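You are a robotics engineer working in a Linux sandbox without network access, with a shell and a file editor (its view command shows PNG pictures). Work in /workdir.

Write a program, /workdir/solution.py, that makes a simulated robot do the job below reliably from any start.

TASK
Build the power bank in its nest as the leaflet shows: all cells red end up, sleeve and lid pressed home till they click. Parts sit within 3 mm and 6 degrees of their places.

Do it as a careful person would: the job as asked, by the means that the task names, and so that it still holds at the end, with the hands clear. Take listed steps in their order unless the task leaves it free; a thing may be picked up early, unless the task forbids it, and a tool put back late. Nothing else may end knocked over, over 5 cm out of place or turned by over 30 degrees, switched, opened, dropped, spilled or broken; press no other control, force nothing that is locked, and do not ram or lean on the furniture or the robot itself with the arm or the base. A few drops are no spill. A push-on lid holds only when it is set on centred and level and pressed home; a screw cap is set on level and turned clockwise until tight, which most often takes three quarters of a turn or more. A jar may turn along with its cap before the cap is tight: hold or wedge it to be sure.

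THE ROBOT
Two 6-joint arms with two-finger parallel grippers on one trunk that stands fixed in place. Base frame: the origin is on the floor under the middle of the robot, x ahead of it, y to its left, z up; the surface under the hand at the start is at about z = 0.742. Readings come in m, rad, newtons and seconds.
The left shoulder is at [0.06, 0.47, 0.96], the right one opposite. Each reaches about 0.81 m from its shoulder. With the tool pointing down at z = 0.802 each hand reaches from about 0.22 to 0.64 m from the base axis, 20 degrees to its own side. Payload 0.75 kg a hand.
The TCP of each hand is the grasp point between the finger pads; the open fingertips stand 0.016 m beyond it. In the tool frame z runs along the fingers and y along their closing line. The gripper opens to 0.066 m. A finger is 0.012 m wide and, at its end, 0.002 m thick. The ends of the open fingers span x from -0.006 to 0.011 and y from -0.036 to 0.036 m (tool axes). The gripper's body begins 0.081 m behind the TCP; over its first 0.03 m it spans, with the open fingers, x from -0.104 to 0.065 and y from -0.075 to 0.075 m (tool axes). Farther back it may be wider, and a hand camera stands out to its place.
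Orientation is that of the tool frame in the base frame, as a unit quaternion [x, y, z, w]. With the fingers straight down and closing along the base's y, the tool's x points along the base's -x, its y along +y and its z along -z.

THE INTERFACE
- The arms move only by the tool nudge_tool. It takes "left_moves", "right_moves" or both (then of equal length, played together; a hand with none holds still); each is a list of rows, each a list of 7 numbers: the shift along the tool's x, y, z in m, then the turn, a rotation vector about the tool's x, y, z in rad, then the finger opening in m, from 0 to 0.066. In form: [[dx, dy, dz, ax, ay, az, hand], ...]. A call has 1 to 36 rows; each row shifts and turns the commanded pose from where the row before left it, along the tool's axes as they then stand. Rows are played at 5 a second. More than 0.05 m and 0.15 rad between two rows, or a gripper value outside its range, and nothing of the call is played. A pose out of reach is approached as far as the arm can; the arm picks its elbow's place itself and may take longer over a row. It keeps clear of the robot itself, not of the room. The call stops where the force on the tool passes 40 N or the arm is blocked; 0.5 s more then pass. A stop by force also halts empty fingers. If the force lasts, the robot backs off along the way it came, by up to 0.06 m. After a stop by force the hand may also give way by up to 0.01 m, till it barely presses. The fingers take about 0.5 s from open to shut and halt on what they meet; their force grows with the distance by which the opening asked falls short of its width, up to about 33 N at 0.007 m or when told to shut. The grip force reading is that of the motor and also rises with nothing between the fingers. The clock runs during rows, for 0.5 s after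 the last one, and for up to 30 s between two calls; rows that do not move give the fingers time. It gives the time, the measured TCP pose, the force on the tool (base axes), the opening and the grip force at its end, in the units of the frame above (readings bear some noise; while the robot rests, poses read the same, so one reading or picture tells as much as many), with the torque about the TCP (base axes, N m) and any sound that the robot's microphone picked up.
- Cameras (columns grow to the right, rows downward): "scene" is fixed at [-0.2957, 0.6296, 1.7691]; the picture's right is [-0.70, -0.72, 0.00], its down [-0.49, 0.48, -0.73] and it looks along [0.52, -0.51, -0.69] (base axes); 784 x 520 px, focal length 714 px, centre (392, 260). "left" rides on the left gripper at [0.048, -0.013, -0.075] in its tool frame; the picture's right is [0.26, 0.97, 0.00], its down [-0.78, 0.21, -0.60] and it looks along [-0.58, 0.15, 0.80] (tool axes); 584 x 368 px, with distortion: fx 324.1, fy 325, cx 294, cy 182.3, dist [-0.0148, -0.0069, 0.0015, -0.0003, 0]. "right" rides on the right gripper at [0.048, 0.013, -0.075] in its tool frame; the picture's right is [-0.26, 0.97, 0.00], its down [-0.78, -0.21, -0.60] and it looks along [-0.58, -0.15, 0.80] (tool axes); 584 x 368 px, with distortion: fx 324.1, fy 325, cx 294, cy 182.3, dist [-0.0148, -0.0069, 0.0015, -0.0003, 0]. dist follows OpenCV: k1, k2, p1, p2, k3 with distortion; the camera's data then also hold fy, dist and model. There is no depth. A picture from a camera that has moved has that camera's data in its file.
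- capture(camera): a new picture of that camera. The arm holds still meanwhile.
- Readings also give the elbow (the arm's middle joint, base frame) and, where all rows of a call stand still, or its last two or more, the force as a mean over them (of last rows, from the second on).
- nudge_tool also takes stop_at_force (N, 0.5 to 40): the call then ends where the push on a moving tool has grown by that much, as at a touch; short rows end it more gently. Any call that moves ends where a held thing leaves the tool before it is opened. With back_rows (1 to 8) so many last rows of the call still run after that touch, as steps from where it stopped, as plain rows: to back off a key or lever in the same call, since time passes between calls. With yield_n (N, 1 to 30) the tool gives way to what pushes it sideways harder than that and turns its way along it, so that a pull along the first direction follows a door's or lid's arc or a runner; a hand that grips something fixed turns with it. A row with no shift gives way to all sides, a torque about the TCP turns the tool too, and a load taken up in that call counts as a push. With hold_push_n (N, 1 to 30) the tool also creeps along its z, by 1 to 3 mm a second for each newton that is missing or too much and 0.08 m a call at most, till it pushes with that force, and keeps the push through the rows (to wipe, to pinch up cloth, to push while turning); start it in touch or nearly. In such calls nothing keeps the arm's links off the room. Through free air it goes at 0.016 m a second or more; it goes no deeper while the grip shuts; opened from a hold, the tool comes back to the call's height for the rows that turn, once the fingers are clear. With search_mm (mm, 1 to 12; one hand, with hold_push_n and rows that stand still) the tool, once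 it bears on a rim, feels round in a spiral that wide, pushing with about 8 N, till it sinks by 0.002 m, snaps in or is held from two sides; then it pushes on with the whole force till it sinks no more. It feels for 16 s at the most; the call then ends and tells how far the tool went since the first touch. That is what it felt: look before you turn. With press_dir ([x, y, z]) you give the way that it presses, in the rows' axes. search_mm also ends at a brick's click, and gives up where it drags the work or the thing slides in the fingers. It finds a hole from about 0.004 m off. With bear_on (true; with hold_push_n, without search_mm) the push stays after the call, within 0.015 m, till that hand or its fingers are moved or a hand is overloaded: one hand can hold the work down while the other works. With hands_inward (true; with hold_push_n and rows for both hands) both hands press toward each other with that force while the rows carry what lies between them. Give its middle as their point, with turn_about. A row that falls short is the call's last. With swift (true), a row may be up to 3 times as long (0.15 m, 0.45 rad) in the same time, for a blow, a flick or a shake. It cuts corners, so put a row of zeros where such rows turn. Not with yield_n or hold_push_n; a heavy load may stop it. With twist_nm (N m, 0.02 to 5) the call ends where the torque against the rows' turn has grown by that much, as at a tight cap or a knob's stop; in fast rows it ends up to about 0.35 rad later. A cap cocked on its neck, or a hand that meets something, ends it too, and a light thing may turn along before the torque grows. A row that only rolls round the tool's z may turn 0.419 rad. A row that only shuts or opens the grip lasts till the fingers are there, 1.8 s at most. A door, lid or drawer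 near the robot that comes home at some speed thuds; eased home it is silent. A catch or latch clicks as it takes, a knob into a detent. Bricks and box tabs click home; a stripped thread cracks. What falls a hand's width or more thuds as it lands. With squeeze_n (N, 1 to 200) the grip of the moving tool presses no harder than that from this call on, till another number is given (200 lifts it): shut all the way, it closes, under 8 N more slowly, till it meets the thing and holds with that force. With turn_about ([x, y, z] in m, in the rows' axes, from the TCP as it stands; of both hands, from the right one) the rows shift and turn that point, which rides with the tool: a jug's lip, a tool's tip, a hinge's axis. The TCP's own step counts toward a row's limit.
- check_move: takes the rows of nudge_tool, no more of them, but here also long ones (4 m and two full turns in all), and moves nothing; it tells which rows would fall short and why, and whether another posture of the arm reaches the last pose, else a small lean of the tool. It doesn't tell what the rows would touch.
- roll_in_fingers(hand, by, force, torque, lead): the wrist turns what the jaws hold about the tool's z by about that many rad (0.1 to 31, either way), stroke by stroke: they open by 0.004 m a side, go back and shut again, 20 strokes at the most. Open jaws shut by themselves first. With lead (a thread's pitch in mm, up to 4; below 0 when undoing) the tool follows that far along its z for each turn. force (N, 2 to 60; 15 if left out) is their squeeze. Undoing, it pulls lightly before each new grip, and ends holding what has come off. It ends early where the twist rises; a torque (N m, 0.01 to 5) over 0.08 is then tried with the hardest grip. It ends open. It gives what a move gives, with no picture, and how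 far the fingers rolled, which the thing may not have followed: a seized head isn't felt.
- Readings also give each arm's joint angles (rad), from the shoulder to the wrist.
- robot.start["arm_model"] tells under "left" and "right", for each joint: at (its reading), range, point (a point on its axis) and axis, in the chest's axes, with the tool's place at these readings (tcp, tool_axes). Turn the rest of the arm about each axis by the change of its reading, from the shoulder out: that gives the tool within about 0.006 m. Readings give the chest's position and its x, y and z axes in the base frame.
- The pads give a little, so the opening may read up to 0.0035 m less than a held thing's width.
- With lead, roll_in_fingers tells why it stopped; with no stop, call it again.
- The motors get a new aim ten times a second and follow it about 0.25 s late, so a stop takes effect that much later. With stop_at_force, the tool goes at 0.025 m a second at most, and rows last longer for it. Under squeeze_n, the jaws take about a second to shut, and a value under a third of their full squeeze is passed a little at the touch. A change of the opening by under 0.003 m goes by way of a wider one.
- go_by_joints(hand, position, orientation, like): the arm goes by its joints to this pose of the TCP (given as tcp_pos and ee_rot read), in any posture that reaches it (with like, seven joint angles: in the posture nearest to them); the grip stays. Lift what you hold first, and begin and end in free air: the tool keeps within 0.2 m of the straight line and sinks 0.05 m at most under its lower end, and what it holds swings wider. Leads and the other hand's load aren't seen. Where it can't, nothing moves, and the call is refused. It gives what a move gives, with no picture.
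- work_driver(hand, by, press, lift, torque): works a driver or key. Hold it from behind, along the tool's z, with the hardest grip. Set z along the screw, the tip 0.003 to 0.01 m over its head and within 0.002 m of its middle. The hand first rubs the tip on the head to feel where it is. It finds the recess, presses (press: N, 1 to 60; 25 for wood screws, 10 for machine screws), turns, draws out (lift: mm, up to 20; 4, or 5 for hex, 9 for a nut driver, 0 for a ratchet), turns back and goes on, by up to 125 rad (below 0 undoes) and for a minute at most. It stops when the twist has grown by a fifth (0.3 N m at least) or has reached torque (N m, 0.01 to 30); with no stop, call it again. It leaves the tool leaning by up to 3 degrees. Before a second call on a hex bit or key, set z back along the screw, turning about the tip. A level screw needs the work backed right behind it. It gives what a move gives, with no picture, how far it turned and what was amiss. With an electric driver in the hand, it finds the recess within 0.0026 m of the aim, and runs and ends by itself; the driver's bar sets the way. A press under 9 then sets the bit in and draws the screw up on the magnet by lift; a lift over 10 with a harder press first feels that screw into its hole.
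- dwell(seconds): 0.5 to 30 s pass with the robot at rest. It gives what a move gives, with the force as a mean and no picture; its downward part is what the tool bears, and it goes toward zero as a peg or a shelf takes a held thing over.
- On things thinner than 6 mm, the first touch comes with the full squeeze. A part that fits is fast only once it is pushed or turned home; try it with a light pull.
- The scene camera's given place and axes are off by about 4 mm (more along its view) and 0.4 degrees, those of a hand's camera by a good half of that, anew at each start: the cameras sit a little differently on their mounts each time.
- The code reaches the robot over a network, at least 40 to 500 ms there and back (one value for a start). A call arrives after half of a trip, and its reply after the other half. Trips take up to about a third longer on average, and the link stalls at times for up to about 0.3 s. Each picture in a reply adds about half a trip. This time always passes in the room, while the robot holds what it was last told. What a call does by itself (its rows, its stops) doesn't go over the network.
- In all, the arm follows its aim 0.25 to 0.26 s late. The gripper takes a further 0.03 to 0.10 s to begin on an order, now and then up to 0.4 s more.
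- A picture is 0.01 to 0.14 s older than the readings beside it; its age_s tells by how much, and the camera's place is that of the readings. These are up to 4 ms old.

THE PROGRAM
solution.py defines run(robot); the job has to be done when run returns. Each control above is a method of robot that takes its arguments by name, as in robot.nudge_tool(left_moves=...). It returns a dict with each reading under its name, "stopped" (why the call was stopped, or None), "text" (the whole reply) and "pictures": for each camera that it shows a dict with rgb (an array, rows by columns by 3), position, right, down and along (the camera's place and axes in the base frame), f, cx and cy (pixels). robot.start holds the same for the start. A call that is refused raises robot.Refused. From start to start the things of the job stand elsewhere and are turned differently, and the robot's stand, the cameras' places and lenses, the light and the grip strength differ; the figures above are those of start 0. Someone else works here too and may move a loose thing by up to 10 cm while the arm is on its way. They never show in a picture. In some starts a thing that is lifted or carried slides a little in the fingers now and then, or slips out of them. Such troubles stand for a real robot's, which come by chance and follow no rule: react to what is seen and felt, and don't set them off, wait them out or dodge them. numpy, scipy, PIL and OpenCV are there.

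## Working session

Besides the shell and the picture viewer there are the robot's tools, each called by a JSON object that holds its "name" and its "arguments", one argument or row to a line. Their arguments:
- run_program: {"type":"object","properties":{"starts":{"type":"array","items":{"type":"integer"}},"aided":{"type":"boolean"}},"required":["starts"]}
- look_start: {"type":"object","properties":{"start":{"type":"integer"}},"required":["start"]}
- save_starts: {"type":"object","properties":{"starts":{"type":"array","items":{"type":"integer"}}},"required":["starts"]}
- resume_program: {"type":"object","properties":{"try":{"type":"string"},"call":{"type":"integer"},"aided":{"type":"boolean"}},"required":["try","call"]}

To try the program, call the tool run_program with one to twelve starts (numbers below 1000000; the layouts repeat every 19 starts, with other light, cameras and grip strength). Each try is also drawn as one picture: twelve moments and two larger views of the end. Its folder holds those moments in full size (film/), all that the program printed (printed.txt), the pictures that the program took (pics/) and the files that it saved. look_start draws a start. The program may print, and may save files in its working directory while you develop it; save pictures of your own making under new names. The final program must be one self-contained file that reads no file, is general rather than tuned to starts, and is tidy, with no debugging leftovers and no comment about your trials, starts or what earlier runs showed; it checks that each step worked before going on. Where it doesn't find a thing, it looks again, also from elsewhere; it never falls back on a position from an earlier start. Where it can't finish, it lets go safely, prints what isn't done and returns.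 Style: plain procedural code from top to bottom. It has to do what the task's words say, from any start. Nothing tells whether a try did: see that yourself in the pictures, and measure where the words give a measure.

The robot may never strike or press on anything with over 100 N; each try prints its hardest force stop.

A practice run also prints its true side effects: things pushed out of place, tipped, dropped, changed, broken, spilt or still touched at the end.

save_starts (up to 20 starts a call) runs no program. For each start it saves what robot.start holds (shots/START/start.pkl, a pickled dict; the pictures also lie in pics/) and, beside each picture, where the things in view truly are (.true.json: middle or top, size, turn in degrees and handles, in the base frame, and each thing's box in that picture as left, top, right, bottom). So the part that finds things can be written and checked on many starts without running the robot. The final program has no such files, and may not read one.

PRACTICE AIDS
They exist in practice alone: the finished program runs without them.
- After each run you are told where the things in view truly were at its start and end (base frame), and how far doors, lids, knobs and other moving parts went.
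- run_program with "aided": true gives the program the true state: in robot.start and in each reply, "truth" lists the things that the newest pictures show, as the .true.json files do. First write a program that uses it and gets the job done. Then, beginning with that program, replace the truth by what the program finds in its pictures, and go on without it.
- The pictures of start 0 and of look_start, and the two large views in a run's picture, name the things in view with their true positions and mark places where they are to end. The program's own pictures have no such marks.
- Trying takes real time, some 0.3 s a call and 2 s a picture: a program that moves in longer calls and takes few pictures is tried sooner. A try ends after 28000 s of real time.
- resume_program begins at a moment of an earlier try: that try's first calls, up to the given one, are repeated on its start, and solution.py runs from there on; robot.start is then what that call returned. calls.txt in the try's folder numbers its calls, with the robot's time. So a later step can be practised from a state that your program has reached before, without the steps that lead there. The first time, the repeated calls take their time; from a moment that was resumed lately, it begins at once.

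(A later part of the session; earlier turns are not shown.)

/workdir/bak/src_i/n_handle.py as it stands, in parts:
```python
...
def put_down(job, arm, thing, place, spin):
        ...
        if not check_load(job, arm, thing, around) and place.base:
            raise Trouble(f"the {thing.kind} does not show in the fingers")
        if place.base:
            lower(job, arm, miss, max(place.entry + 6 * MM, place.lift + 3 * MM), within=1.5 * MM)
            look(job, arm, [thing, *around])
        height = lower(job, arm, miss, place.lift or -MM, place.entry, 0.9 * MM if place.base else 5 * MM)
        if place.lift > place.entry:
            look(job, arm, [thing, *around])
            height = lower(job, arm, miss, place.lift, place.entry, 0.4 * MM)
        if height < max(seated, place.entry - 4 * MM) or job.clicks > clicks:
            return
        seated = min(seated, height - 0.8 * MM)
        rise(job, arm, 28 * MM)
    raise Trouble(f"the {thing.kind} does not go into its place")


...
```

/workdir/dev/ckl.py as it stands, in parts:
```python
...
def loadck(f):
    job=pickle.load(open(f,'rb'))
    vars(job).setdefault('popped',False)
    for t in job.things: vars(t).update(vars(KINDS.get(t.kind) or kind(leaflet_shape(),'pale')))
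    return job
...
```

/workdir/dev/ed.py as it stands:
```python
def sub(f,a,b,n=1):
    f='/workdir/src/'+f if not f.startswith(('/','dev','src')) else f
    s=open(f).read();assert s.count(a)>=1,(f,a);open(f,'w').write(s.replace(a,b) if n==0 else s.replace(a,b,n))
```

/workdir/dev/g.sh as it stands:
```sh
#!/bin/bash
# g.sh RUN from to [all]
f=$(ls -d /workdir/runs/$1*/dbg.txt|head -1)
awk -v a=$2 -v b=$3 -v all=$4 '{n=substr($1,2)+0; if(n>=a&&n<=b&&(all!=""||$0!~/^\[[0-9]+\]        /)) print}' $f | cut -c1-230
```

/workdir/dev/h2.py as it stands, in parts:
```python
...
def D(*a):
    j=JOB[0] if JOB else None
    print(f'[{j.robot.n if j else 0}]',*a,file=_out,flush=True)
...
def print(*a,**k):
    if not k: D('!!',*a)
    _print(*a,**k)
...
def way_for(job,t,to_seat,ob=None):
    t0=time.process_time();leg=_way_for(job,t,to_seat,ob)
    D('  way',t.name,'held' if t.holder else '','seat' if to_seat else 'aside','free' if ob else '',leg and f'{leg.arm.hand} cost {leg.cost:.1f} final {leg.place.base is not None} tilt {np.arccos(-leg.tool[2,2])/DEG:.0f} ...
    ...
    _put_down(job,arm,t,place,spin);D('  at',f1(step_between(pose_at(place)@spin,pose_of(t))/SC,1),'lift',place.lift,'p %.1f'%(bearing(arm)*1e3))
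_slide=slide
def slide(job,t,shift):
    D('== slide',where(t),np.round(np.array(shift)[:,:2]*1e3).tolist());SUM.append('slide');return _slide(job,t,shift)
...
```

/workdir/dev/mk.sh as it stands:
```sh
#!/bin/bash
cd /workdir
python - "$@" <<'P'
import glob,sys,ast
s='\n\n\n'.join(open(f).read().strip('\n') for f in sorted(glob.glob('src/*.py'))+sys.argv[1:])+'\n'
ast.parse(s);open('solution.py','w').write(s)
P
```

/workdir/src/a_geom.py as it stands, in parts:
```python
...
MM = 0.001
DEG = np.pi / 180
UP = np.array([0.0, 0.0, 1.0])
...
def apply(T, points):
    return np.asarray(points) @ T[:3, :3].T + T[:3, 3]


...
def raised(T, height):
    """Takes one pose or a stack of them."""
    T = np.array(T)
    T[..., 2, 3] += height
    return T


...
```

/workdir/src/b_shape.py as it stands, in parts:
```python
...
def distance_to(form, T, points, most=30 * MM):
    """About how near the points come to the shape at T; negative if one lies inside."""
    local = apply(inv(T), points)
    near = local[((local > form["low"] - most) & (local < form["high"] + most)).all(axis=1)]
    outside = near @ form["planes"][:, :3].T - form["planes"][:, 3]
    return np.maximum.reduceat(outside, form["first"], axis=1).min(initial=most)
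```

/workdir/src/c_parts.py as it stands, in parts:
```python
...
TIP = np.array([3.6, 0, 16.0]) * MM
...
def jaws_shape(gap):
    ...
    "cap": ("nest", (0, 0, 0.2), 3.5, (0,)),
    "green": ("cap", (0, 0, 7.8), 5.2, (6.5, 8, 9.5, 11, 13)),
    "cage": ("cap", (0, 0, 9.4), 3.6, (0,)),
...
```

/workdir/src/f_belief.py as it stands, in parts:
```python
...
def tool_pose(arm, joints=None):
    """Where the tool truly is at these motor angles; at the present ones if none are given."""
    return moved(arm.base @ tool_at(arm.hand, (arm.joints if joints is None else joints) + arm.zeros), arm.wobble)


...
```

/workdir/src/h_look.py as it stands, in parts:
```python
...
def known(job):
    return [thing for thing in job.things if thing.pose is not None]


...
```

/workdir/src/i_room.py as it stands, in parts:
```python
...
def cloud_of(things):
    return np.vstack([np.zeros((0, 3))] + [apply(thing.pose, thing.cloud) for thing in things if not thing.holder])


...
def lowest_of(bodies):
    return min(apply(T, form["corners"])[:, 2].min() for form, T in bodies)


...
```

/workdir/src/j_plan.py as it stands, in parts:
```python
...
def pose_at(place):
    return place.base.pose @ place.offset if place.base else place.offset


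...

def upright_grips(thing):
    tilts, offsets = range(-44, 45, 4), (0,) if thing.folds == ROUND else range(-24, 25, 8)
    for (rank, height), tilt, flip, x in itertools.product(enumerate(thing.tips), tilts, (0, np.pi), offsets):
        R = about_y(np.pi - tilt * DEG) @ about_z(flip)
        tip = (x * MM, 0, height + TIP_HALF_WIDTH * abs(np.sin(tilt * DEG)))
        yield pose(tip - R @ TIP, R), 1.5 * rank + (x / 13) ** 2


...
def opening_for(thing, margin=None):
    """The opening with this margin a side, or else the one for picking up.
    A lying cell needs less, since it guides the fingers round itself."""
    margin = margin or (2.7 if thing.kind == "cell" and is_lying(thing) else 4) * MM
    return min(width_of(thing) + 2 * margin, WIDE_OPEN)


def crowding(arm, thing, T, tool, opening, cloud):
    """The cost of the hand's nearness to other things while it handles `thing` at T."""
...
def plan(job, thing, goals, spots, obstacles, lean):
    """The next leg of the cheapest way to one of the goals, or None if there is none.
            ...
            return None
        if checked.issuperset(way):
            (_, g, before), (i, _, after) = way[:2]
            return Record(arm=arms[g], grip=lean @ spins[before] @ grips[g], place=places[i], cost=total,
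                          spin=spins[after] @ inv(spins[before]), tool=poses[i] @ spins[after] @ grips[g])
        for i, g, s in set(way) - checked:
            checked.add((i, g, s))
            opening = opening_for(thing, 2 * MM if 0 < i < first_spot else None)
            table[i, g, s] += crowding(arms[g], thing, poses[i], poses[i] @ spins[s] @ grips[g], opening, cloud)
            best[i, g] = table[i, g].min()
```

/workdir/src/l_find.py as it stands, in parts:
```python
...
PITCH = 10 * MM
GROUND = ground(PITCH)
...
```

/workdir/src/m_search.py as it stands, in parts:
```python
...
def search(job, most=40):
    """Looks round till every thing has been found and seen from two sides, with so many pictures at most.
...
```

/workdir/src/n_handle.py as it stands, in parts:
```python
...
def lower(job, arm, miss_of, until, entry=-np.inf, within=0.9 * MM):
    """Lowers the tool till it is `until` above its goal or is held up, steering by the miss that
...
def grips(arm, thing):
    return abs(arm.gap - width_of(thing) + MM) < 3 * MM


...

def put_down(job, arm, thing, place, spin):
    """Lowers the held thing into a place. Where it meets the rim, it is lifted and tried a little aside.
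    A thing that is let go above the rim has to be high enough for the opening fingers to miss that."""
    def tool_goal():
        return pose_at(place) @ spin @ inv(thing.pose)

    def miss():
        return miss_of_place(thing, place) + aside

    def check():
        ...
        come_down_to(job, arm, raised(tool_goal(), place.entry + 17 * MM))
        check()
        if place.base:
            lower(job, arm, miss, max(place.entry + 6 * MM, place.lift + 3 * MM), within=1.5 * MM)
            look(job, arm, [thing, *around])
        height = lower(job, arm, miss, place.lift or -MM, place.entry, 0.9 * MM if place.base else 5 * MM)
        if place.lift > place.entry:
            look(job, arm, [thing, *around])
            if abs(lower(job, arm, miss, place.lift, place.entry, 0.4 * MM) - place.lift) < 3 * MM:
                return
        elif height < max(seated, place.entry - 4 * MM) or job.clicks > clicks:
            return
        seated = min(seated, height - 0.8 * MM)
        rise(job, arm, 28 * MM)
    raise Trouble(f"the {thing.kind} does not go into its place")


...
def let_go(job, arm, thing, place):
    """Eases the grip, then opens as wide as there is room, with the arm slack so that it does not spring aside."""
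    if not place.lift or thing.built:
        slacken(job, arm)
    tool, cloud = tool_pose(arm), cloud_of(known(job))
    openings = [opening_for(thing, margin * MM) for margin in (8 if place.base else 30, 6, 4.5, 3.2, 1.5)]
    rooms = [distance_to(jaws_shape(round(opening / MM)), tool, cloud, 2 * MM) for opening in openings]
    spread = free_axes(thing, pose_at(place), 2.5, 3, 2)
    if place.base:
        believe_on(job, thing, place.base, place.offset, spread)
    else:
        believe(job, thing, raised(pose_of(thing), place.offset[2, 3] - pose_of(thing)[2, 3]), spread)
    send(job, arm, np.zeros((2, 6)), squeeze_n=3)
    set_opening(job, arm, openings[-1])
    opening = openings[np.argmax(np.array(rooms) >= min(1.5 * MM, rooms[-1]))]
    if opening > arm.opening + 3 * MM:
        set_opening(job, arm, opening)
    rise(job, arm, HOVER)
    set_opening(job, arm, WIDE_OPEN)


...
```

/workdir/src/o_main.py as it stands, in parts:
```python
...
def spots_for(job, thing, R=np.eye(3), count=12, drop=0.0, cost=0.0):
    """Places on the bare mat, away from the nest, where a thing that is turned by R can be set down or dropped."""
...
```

```bash
cd /workdir; dev/g.sh 077_start148 90 600 | grep "way cap\| at \|Setback" | cut -c1-170; dev/g.sh 077_start148 326 466 all | awk '/load/&&p{print last; p=0} /^\[[0-9]+\]        /{last=$0;p=1}' | cut -c1-90; python - <<'P'
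import glob,re,numpy as np
R=[];C=[]
for f in sorted(glob.glob('runs/0[5-7]*/dbg.txt')):
    w=None;c=None
    L=open(f).read().split('\n')
    for i,l in enumerate(L):
        m=re.search(r'way green held seat .*final True tilt (\d+).*tip (\S+) (\S+) (\S+) lift (\d+)',l)
        if m: w=[float(x) for x in m.groups()]
        m=re.match(r'\[\d+\]   at (\S+) (\S+) (\S+)',l)
        if m and w:
            nxt=next((x for x in L[i:] if 'Setback' in x or '== ' in x),'')
            R.append((7.8+float(m[3])+w[3]-4.9*np.sin(np.radians(w[0]))-13,w[4],float(m[3]),'Setback' in nxt,f.split('/')[1]));w=None
        m=re.search(r'way cap held seat  (\w+) cost (\S+) final True tilt (\d+) camup (\w+) tip (\S+) (\S+) (\S+)',l)
        if m:
            n0=int(l[1:l.index(']')]);e=next((x for x in L[i:] if '  at ' in x and 'lift' in x or 'Setback' in x),None)
            if e: C.append((float(m[2]),int(m[3]),m[4],float(m[5]),float(m[7]),int(e[1:e.index(']')])-n0,'Setback' in e,f.split('/')[1]))
R.sort()
for r in R[:14]: print('%.1f'%r[0],*r[1:])
print(len(R),sum(r[3] for r in R),[ (round(r[0],1),r[1]) for r in R if r[3]])
C.sort(key=lambda c:-c[5])
for c in C[:14]: print(*c)
print(len(C),np.median([c[5] for c in C]),np.percentile([c[0] for c in C],[50,75,90]))
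P
```

```text
[94]   way cap  seat  left cost 12.2 final True tilt 36 camup True tip 24.0 0.0 7.4 lift 0 to 502.6 -47.9 748.3 t 0.2
[94] == cap at 386.9 363.3 747.2 yaw -11 tilt 1 left final True t 167
[108]   way cap held seat  None t 0.2
[247] !! Setback: the cap does not go into its place.
[247]   way cap held aside  None t 0.1
[247] == cap at 493.9 -53.1 784.2 yaw 90 tilt 1 left final False t 307
[260]   at 0.7 -0.1 2.4 -0.7 -0.1 -0.3 lift 0.002 p 6.4
[265]   LOSE cap at 389.0 365.2 747.6 yaw -11 tilt 0
[271]   FOUND cap at 389.8 366.8 748.1 yaw -11 tilt 0
[274]   way cap  seat  left cost 12.2 final True tilt 36 camup True tip 24.0 0.0 7.4 lift 0 to 502.3 -47.7 748.4 t 0.2
[274] == cap at 389.5 366.8 748.1 yaw -11 tilt 1 left final True t 341
[288]   way cap held seat  left cost 6.9 final True tilt 36 camup True tip 25.0 -0.2 5.1 lift 0 to 502.3 -47.7 748.4 t 0.2
[466] !! Setback: the cap does not go into its place.
[466]   way cap held seat  left cost 11.1 final True tilt 36 camup True tip 24.9 -0.1 4.6 lift 0 to 502.3 -47.7 748.4 t 0.2
[466] == cap at 502.9 -46.3 784.2 yaw 90 tilt 0 left final True t 511
[597] !! Setback: the cap does not go into its place.
[597]   way cap held aside  left cost 1.4 final False tilt 36 camup True tip 24.8 -0.1 4.4 lift 0 to 400.0 340.0 742.0 t 0.2
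[597] == cap at 498.4 -50.5 782.2 yaw 90 tilt 1 left final False t 620
[327]        -2.2 0.6 -17.4 p -7.1 s 3.9 F -5.4 -16.6 0.2
[344]        -0.6 -0.4 -3.3 p 4.0 s 0.0  -8.7 4.5 -7.5
[352]        -0.5 -1.9 -8.8 p -9.1 s -0.0 F -5.9 -20.5 2.6
[374]        1.2 1.4 -3.9 p 2.4 s 2.5 F 17.6 2.2 -7.2
[387]        -0.8 0.6 -11.8 p -1.8 s 2.5 F 2.4 -6.3 -2.1
[406]        -1.2 0.8 -4.9 p 3.2 s 0.0 F -19.1 -5.9 9.4
[413]        -0.9 0.2 -11.1 p -4.7 s 2.1 F -3.4 -9.6 -5.2
[437]        0.7 0.6 -3.4 p 7.7 s -1.0  16.9 12.6 -12.3
[449]        0.1 -0.4 -12.5 p -5.3 s 2.5 F 2.8 -8.0 -9.5
0.1 13.0 11.2 True 077_start148
0.3 13.0 10.3 False 069_start127
0.4 13.0 6.9 False 058_start70
0.5 13.0 8.0 True 062_start115
1.3 13.0 8.8 False 062_start113
1.5 11.0 7.8 False 058_start71
1.5 13.0 9.2 False 058_start62
1.6 11.0 8.1 False 062_start117
2.3 13.0 12.0 False 068_start119
2.3 13.0 9.5 False 058_start72
2.5 13.0 10.4 False 071_start135
2.6 13.0 10.7 False 058_start75
2.7 13.0 9.8 False 059_start86
2.8 13.0 10.2 True 077_start143
55 7 [(np.float64(0.1), 13.0), (np.float64(0.5), 13.0), (np.float64(2.8), 13.0), (np.float64(2.9), 13.0), (np.float64(2.9), 11.0), (np.float64(4.6), 13.0), (np.float64(6.1), 13.0)]
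6.9 36 True 25.0 5.1 178 True 077_start148
11.1 36 True 24.9 4.6 131 True 077_start148
5.5 23 False -4.6 3.0 47 False 058_start62
4.8 21 True 0.9 3.2 29 False 072_start137
4.2 16 True 0.1 2.3 27 False 058_start71
3.6 20 True -0.1 3.9 27 False 060_start102
4.2 32 True 0.7 4.1 27 False 068_start124
3.9 20 True -0.2 3.3 27 False 077_start144
7.1 44 False 15.1 5.3 25 False 070_start129
3.9 20 True 0.1 2.8 25 False 071_start131
4.1 24 True 0.2 3.2 25 False 072_start141
4.7 12 False 3.1 1.9 24 False 059_start78
3.9 11 False -0.4 1.9 24 False 062_start116
5.1 29 False -7.5 3.6 23 False 059_start79
57 21.0 [4.1  5.   5.84]
```

```bash
cd /workdir; ls runs/077_start148/ck_00*; cat > /tmp/p.py <<'P'
import sys;sys.path.insert(0,'/workdir/dev')
from ckl import *
job=loadck('runs/077_start148/ck_0094.pkl');t=job.named['cap']
def d(leg): return leg and (leg.arm.hand,round(leg.cost,1),leg.place.base is not None,np.round(pose_at(leg.place)[:2,3],3),round(np.arccos(-leg.tool[2,2])/DEG),np.round(apply(leg.grip,TIP)*1e3,1))
print(d(way_for(job,t,True)))
sp=spots_for(job,t);print(sorted({(*np.round(s.offset[:2,3],2),round(s.cost,1)) for s in sp}))
for s in sp[::3]: print(d(plan(job,t,[s],[],known(job),np.eye(4))))
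fixed=[x for x in known(job) if x.built or not x.width]
print('free',d(way_for(job,t,True,fixed)))
im=np.dstack([job.mat*120]*3).astype('u1');im=cv2.resize(im,None,fx=8,fy=8,interpolation=0)
for p in cloud_of(known(job)): 
    i=(p[:2]-GROUND[0,0,:2])/PITCH*8+4;cv2.circle(im,(int(i[1]),int(i[0])),1,(0,0,255),-1)
cv2.imwrite('v/a.png',im[::-1,::-1])
P
python /tmp/p.py; for s in 15 34 53 72 91 110 129; do grep -H "way cap" runs/0[5-7]*_start$s/dbg.txt 2>/dev/null | head -3 | cut -c1-190; done
```

```text
runs/077_start148/ck_0063.pkl
runs/077_start148/ck_0094.pkl
('left', np.float64(12.2), True, array([ 0.5 , -0.05]), 36, array([24. ,  0. ,  7.4]))
[(np.float64(0.4), np.float64(-0.45), np.float64(1.5)), (np.float64(0.4), np.float64(-0.45), np.float64(1.8)), (np.float64(0.42), np.float64(0.13), np.float64(1.2)), (np.float64(0.42), np.float64(0.13), np.float64(1.3)), (np.float64(0.42), np.float64(0.13), np.float64(1.4)), (np.float64(0.42), np.float64(0.13), np.float64(1.5)), (np.float64(0.42), np.float64(0.13), np.float64(1.6)), (np.float64(0.43), np.float64(-0.34), np.float64(1.8)), (np.float64(0.43), np.float64(0.18), np.float64(1.3)), (np.float64(0.43), np.float64(0.18), np.float64(1.6)), (np.float64(0.43), np.float64(0.18), np.float64(1.8)), (np.float64(0.45), np.float64(0.08), np.float64(2.8))]
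('left', np.float64(2.5), False, array([0.42, 0.13]), 4, array([0. , 0. , 2.8]))
('left', np.float64(2.7), False, array([0.42, 0.13]), 4, array([0. , 0. , 2.8]))
('left', np.float64(2.6), False, array([0.43, 0.18]), 4, array([0. , 0. , 2.8]))
('left', np.float64(3.0), False, array([0.43, 0.18]), 4, array([0. , 0. , 2.8]))
('left', np.float64(4.9), False, array([0.45, 0.08]), 12, array([0. , 0. , 3.5]))
free ('left', np.float64(12.2), True, array([ 0.5 , -0.05]), 36, array([24. , -0. ,  7.4]))
runs/058_start72/dbg.txt:[94]   way cap  seat  left cost 12.2 final True tilt 36 camup True tip 24.0 0.0 7.4 lift 0 to 503.6 -48.7 748.2 t 0.2
runs/058_start72/dbg.txt:[109]   way cap held seat  None t 0.2
runs/069_start129/dbg.txt:[77]   way cap  seat  left cost 13.0 final True tilt 36 camup True tip -24.0 0.0 7.4 lift 0 to 505.0 -50.2 748.2 t 0.2
runs/069_start129/dbg.txt:[93]   way cap held seat  None t 0.2
runs/069_start129/dbg.txt:[93]   way cap held aside  None t 0.1
```

View /workdir/v/a.png

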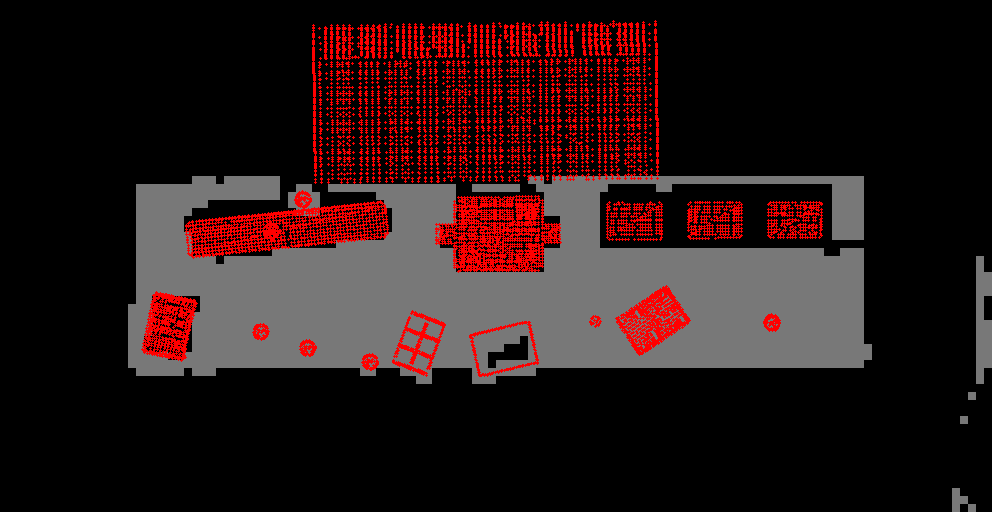

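```bash
cd /workdir; cat > /tmp/p.py <<'P'
import sys;sys.path.insert(0,'/workdir/dev')
import lib
from ckl import *
import re
def d(leg): return leg and '%s %.1f %s tilt %d up %s tip %s'%(leg.arm.hand,leg.cost,leg.place.base is not None,round(np.arccos(-leg.tool[2,2])/DEG),leg.tool[2,0]>0,np.round(apply(leg.grip,TIP)*1e3,1))
src=open('/workdir/src/j_plan.py').read()
new=src.replace("table[i, g, s] += crowding(arms[g], thing, poses[i], poses[i] @ spins[s] @ grips[g], opening, cloud)",
"table[i, g, s] += crowding(arms[g], thing, poses[i], raised(poses[i] @ spins[s] @ grips[g], -2*MM*(0<i<first_spot and not thing.holder and thing.kind=='cap')), opening, cloud)")
assert new!=src
seen=set()
for f in sorted(glob.glob('runs/0[67]*/dbg.txt'))[::-1]:
    st=int(re.search(r'start(\d+)',f)[1])
    m=re.search(r'\[(\d+)\] == cap at',open(f).read())
    if not m or st%19 in seen: continue
    ck=f.replace('dbg.txt','ck_%04d.pkl'%int(m[1]))
    if not os.path.exists(ck):
        c=[x for x in sorted(glob.glob(f.replace('dbg.txt','ck_*.pkl'))) if int(x[-8:-4])<=int(m[1])]
        if not c: continue
        ck=c[-1]
    job=loadck(ck);t=job.named['cap']
    if t.pose is None or job.named['nest'].pose is None: continue
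    seen.add(st%19)
    out=[]
    for s in (src,new):
        exec(s,vars(lib));out.append(d(lib.way_for(job,t,True)))
    print(st%19,st,out[0],'|',out[1] if out[1]!=out[0] else '=')
P
python /tmp/p.py
```

```text
15 148 left 12.2 True tilt 36 up True tip [24.   0.   7.4] | left 14.4 True tilt 32 up True tip [24.  -0.   7.1]
14 147 left 4.4 True tilt 16 up True tip [0.  0.  3.9] | left 5.5 True tilt 16 up True tip [0.  0.  3.9]
13 146 right 5.2 True tilt 24 up True tip [ 8.  -0.   4.5] | right 6.6 True tilt 20 up True tip [ 8.  -0.   4.2]
12 145 left 5.4 True tilt 16 up True tip [8.  0.  3.9] | left 6.8 True tilt 16 up True tip [8.  0.  5.9]
11 144 right 4.2 True tilt 20 up True tip [0.  0.  4.2] | right 5.7 True tilt 20 up True tip [-8.   0.   4.2]
10 143 left 16.2 False tilt 4 up True tip [0.  0.  2.8] | left 17.5 False tilt 4 up True tip [0.  0.  2.8]
9 142 right 8.5 True tilt 28 up False tip [-8.   0.   4.8] | right 9.1 True tilt 24 up False tip [-16.    0.    4.5]
8 141 left 4.2 True tilt 24 up True tip [0.  0.  4.5] | left 5.1 True tilt 24 up True tip [0.  0.  4.5]
7 140 right 4.5 True tilt 20 up True tip [0.  0.  4.2] | right 6.1 True tilt 16 up True tip [-8.   0.   3.9]
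6 139 left 4.9 True tilt 20 up True tip [0.  0.  4.2] | left 5.8 True tilt 20 up True tip [0.  0.  4.2]
5 138 left 4.6 True tilt 24 up False tip [0.  0.  4.5] | left 5.5 True tilt 24 up False tip [0.  0.  4.5]
4 137 left 4.4 True tilt 20 up True tip [0.  0.  4.2] | left 5.4 True tilt 20 up True tip [0.  0.  4.2]
3 136 right 6.4 True tilt 32 up False tip [-8.   0.   5.1] | right 7.5 True tilt 28 up False tip [-16.    0.    4.8]
2 135 right 3.5 True tilt 12 up False tip [0.  0.  3.5] | right 5.0 True tilt 12 up False tip [0.  0.  5.5]
1 134 right 7.9 True tilt 28 up False tip [16.  -0.   4.8] | right 8.2 True tilt 28 up False tip [16.  -0.   4.8]
0 133 right 3.3 True tilt 12 up True tip [0.  0.  3.5] | right 4.8 True tilt 12 up True tip [0.  0.  5.5]
18 132 right 15.1 True tilt 44 up False tip [24.   0.   5.9] | right 15.9 True tilt 44 up False tip [16.  -0.   5.9]
17 131 right 4.0 True tilt 20 up True tip [0.  0.  4.2] | right 5.3 True tilt 16 up True tip [ 8.  -0.   3.9]
16 130 left 4.6 True tilt 24 up False tip [0.  0.  4.5] | left 5.4 True tilt 24 up False tip [0.  0.  4.5]
```

```bash
cd /workdir; cat > /tmp/p.py <<'P'
import sys;sys.path.insert(0,'/workdir/dev')
import lib
from ckl import *
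import re
def d(leg): return leg and '%s %.1f %s to %s tilt %d up %s tip %s'%(leg.arm.hand,leg.cost,leg.place.base is not None,np.round(pose_at(leg.place)[:2,3],2),round(np.arccos(-leg.tool[2,2])/DEG),leg.tool[2,0]>0,np.round(apply(leg.grip,TIP)*1e3,1))
src=open('/workdir/src/j_plan.py').read()
for run,n in (('077_start148',94),('069_start129',77),('071_start132',None)):
    if n is None: n=int(re.search(r'\[(\d+)\] == cap at',open(f'runs/{run}/dbg.txt').read())[1])
    job=loadck([x for x in sorted(glob.glob(f'runs/{run}/ck_*.pkl')) if int(x[-8:-4])<=n][-1]);t=job.named['cap']
    for r in ('range(-24, 25, 8)','range(-16, 17, 8)','range(-8, 9, 8)'):
        exec(src.replace('range(-24, 25, 8)',r),vars(lib));print(run,r,d(lib.way_for(job,t,True)))
P
python /tmp/p.py; grep -h "cap" runs/071_start132/dbg.txt | grep "way\|==\| at \|Setb" | head; grep -A12 "way cap held" runs/058_start72/dbg.txt | grep -v "^\[[0-9]*\]        " | head -5;  grep "  at " runs/058_start72/dbg.txt | head -2; grep "  at " runs/071_start132/dbg.txt | head -3
```

```text
077_start148 range(-24, 25, 8) left 12.2 True to [ 0.5  -0.05] tilt 36 up True tip [24.   0.   7.4]
077_start148 range(-16, 17, 8) left 12.9 True to [ 0.5  -0.05] tilt 36 up True tip [16.   0.   7.4]
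077_start148 range(-8, 9, 8) left 15.6 True to [ 0.5  -0.05] tilt 36 up True tip [ 8.  -0.   7.4]
069_start129 range(-24, 25, 8) left 13.0 True to [ 0.5  -0.05] tilt 36 up True tip [-24.    0.    7.4]
069_start129 range(-16, 17, 8) left 14.6 True to [ 0.5  -0.05] tilt 36 up True tip [-16.    0.    7.4]
069_start129 range(-8, 9, 8) left 33.2 True to [ 0.5  -0.05] tilt 40 up False tip [ 8.  -0.7  7.6]
071_start132 range(-24, 25, 8) right 15.1 True to [ 0.55 -0.  ] tilt 44 up False tip [24.   0.   5.9]
071_start132 range(-16, 17, 8) right 15.4 True to [ 0.55 -0.  ] tilt 44 up False tip [16.  -0.   5.9]
071_start132 range(-8, 9, 8) None
[11]   FOUND cap at 414.6 -132.7 748.4 yaw 171 tilt 0
[88]   way cap  seat  right cost 15.1 final True tilt 44 camup False tip 24.0 0.0 5.9 lift 0 to 551.8 -2.1 748.2 t 0.2
[88] == cap at 416.2 -130.3 748.5 yaw 170 tilt 1 right final True t 150
[102]   way cap held seat  None t 0.2
[109]   way cap held seat  None t 0.2
[112]   look26l: nest 0.98/0.3/0.1
[112]     load 0.77/0.6 True
[115]   look27l: nest 0.93/0.3/0.0
[115]     load 0.75/0.6 True
[87]   at 2.6 0.9 -0.6 -0.0 -1.0 0.4 lift 0.0 p 7.8
[139]   at 0.2 -1.0 0.8 -0.8 -0.5 -0.6 lift 0.0 p 4.0
[116]   at -0.8 -0.2 -0.6 -0.9 -0.0 0.4 lift 0.0 p -7.1
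[152]   at -0.7 0.2 11.2 -0.2 -0.5 0.1 lift 0.013000000000000001 p -5.5
[194]   at -0.3 -0.7 -0.6 0.3 0.2 -0.5 lift 0.0 p -7.3
```

```bash
cd /workdir; python - <<'P'
import sys,re; sys.path.insert(0,'dev')
from ed import sub
sub('src/j_plan.py','''def upright_grips(thing):
''','''def upright_grips(thing):
    """Grips across a part's width. Near the cap's ends, the fingertips would come close to the nest's brackets."""
''')
sub('src/j_plan.py','''1.5 * rank + (x / 13) ** 2
''','''1.5 * rank + (x / 13) ** 2 + 4 * (thing.kind == "cap" and abs(x) > 16)
''')
sub('src/c_parts.py','(6.5, 8, 9.5, 11, 13)','(6.5, 8, 9.5, 11, 13, 15)')
sub('src/n_handle.py','''            if abs(lower(job, arm, miss, place.lift, place.entry, 0.4 * MM) - place.lift) < 3 * MM:
                return
''','''            height = lower(job, arm, miss, place.lift, place.entry, 0.4 * MM)
            if abs(height - place.lift) < 3 * MM and room_to_open(job, arm, opening_for(thing, 1.5 * MM)) > 0.8 * MM:
                return
''')
sub('src/n_handle.py','''def put_down(job, arm, thing, place, spin):
''','''def room_to_open(job, arm, opening):
    return distance_to(jaws_shape(round(opening / MM)), tool_pose(arm), cloud_of(known(job)), 2 * MM)


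def put_down(job, arm, thing, place, spin):
''')
sub('src/n_handle.py','''    tool, cloud = tool_pose(arm), cloud_of(known(job))
    openings =''','''    openings =''')
sub('src/n_handle.py','''    rooms = [distance_to(jaws_shape(round(opening / MM)), tool, cloud, 2 * MM) for opening in openings]
''','''    rooms = [room_to_open(job, arm, opening) for opening in openings]
''')
P
sed -n 80,93p src/b_shape.py; sed -n 143,151p src/b_shape.py; sed -n '/^def put_down/,/^def press_home/p' src/n_handle.py
```

```text
def cloud_on(form):
    """Points that cover the faces of a shape's solids."""
    pitch, points = max(4 * MM, form["radius"] / 30), [form["corners"]]
    for corners in form["solids"]:
        for a, b, c in corners[ConvexHull(corners).simplices]:
            n = int(max(size(b - a), size(c - a), size(c - b)) / pitch) + 1
            i, j = np.triu_indices(n + 1)
            points.append(a + np.outer(i / n, b - a) + np.outer(1 - j / n, c - a))
    points = np.vstack(points)
    return points[np.unique(np.floor(points / pitch), axis=0, return_index=True)[1]]




def distance_to(form, T, points, most=30 * MM):
    """About how near the points come to the shape at T; negative if one lies inside."""
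    local = apply(inv(T), points)
    near = local[((local > form["low"] - most) & (local < form["high"] + most)).all(axis=1)]
    outside = near @ form["planes"][:, :3].T - form["planes"][:, 3]
    return np.maximum.reduceat(outside, form["first"], axis=1).min(initial=most)
def put_down(job, arm, thing, place, spin):
    """Lowers the held thing into a place. Where it meets the rim, it is lifted and tried a little aside.
    A thing that is let go above the rim has to be high enough for the opening fingers to miss that."""
    def tool_goal():
        return pose_at(place) @ spin @ inv(thing.pose)

    def miss():
        return miss_of_place(thing, place) + aside

    def check():
        if not check_load(job, arm, thing, around) and place.base:
            raise Trouble(f"the {thing.kind} does not show in the fingers")

    around, clicks = landmarks(job, place), job.clicks
    seated = max(place.lift + MM, 2 * MM) if place.base else place.lift + 6 * MM
    for base in around[1:]:
        doubt(job, base, spread_of((0.3, 0.3, 0.1), (0.1, 0.1, 0.3)))
    travel(job, arm, raised(tool_goal(), place.entry + HOVER))
    check()
    come_down_to(job, arm, raised(tool_goal(), place.entry + 30 * MM))
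    for aside in FEEL_ROUND:
        come_down_to(job, arm, raised(tool_goal(), place.entry + 17 * MM))
        check()
        if place.base:
            lower(job, arm, miss, max(place.entry + 6 * MM, place.lift + 3 * MM), within=1.5 * MM)
            look(job, arm, [thing, *around])
        height = lower(job, arm, miss, place.lift or -MM, place.entry, 0.9 * MM if place.base else 5 * MM)
        if place.lift > place.entry:
            look(job, arm, [thing, *around])
            height = lower(job, arm, miss, place.lift, place.entry, 0.4 * MM)
            if abs(height - place.lift) < 3 * MM and room_to_open(job, arm, opening_for(thing, 1.5 * MM)) > 0.8 * MM:
                return
        elif height < max(seated, place.entry - 4 * MM) or job.clicks > clicks:
            return
        seated = min(seated, height - 0.8 * MM)
        rise(job, arm, 28 * MM)
    raise Trouble(f"the {thing.kind} does not go into its place")


def press_home(job, arm, clicks, most):
```

```bash
cd /workdir; python - <<'P'
import sys,re; sys.path.insert(0,'dev')
from ed import sub
sub('src/n_handle.py','''def room_to_open(job, arm, opening):
    return distance_to(jaws_shape(round(opening / MM)), tool_pose(arm), cloud_of(known(job)), 2 * MM)
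''','''def tips_above(arm, thing):
    """How far the fingertips are above a thing's top."""
    return lowest_of([(jaws_shape(round(arm.gap / MM)), tool_pose(arm))]) - apply(thing.pose, UP * thing.height)[2]
''')
sub('src/n_handle.py','''room_to_open(job, arm, opening_for(thing, 1.5 * MM)) > 0.8 * MM''','''tips_above(arm, place.base) > 0.8 * MM''')
sub('src/n_handle.py','''    openings = [opening_for(thing, margin''','''    tool, cloud = tool_pose(arm), cloud_of(known(job))
    openings = [opening_for(thing, margin''')
sub('src/n_handle.py','''    rooms = [room_to_open(job, arm, opening) for opening in openings]
''','''    rooms = [distance_to(jaws_shape(round(opening / MM)), tool, cloud, 2 * MM) for opening in openings]
''')
sub('dev/h2.py','''_slide=slide
''','''_ta=tips_above
def tips_above(arm,t):
    r=_ta(arm,t);D('  tips above %.1f'%(r*1e3));SUM.append('^%.1f'%(r*1e3));return r
_slide=slide
''')
P
dev/g.sh 077_start148 1292 1312 all | cut -c1-150; dev/g.sh 072_start140 85 108 all | cut -c1-150
```

```text
[1292]   look210l: stand 0.96/0.6/0.1 cage 0.95/0.3/0.2 green 0.99/0.9/0.2 cell 1 0.71/0.8/0.4 cell 2 0.68/0.8/0.1 cell 3 0.84/0.9/0.1 cell 5 0.84/0.5
[1292]   way green  seat  left cost 9.7 final True tilt 44 camup False tip -8.0 0.0 1.9 lift 13 to 502.6 -47.5 755.0 t 0.3
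[1292] == green at 394.6 101.0 742.2 yaw 1 tilt 0 left final True t 1798
[1295]   look211l: nest 0.88/0.2/0.1 stand 0.93/0.4/0.2 green 0.96/0.5/0.4 cell 2 0.80/0.7/0.1 cell 3 0.81/0.2/0.2 cell 6 0.69/0.7/0.1
[1298]   look212l: stand 0.88/0.3/0.0 green 0.89/0.8/0.2 cell 6 0.74/0.8/0.2
[1298]        0.6 0.8 -14.6 p -3.7 s 6.3 F 2.2 -4.5 -9.0
[1299]        -0.5 0.2 -8.2 p -3.9 s 3.1 F 1.8 -6.4 -8.5
[1300]        -0.8 0.4 -7.3 p -1.8 s 2.6 F 1.6 -2.3 -9.0
[1301]        -0.7 -0.6 -3.9 p -2.5 s 2.5 F -3.5 -4.0 -7.8
[1302]        -0.6 -0.7 -2.6 p -1.4 s 2.5 F -4.5 -0.5 -9.5
[1303]        -0.5 -0.3 -2.3 p 0.9 s 2.5 F -5.5 4.9 -12.7
[1304]        -0.3 -0.2 -2.3 p 3.2 s 2.5 F -4.0 9.6 -13.4
[1305]        -0.4 0.2 -2.2 p 5.7 s 2.3 F -3.2 14.7 -15.2
[1306]        -0.7 0.5 -2.3 p 8.1 s -0.1 F -2.5 19.1 -15.3
[1308]    STOP stopped in row 1 (left hand): the force on the tool passed its limit at 40 N (the readings are from after the stop); the commanded pose
[1308] !! Setback: the left arm did not get there (stopped in row 1 (left hand): the force on the tool passed its limit at 40 N (the readings are from
[1311]    STOP stopped in row 5 (left hand): the held thing left the tool; the commanded pose is now the measured one | t: 1818.9 left_tcp_pos: [0.371
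[1311] !! Setback: the left arm did not get there (stopped in row 5 (left hand): the held thing left the tool; the commanded pose is now the measured 
[88]   look20l: cell 1 0.99/0.5/0.8
[88]   way cell 1  aside  left cost 3.5 final False tilt 50 camup True tip 3.1 0.0 53.4 lift 0 to 330.0 380.0 742.0 t 1.7
[88] == cell 1 at 359.4 401.1 751.9 yaw -121 tilt 90 left final False t 149
[91]   look21l: nest 0.77/0.2/0.2 stand 0.94/0.4/0.5 cage 0.96/0.5/0.3 cell 1 1.00/0.4/4.1 cell 2 0.84/0.9/1.1 cell 4 0.78/0.7/0.9 cell 5 0.79/0.4/0.3
[94]   look22l: stand 0.89/0.3/0.4 cage 0.91/0.4/0.1 cell 1 0.87/1.0/1.7 cell 2 0.77/1.0/0.2 cell 4 0.83/0.4/0.2 cell 5? 0.92/0.1/0.2
[94]        -1.6 -1.9 -27.4 p -3.9 s 8.0 F -4.7 -3.6 -2.3
[95]        -2.4 -0.8 -20.1 p -3.1 s 8.0 F -1.7 -1.9 -0.6
[96]        -1.6 0.8 -13.1 p -2.1 s 6.6 F 1.1 0.0 0.4
[97]        -0.3 0.0 -6.3 p -2.5 s 3.1 F -2.7 -5.0 -1.6
[98]        0.9 0.0 -2.6 p -3.1 s 2.5 F -2.9 -6.5 -3.5
[99]        0.3 -0.4 -1.3 p -1.9 s 1.8 F -4.8 -1.0 -6.1
[100]        0.2 -0.4 -1.2 p -0.2 s 1.7 F -6.7 8.2 -6.9
[101]        -0.1 -0.7 -0.9 p 1.2 s 1.4 F -10.8 15.0 -8.4
[102]        -0.2 -0.8 -0.6 p 2.3 s 1.1 F -15.0 19.1 -9.3
[103]    STOP stopped in row 1 (left hand): the force on the tool passed its limit at 44 N (the readings are from after the stop); the commanded pose 
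[103] !! Setback: the left arm did not get there (stopped in row 1 (left hand): the force on the tool passed its limit at 44 N (the readings are from 
[108]   face 357.0 401.8 751.2 cell 1 left
```

```bash
cd /workdir; dev/mk.sh dev/h2.py
```

```text
(no output)
```

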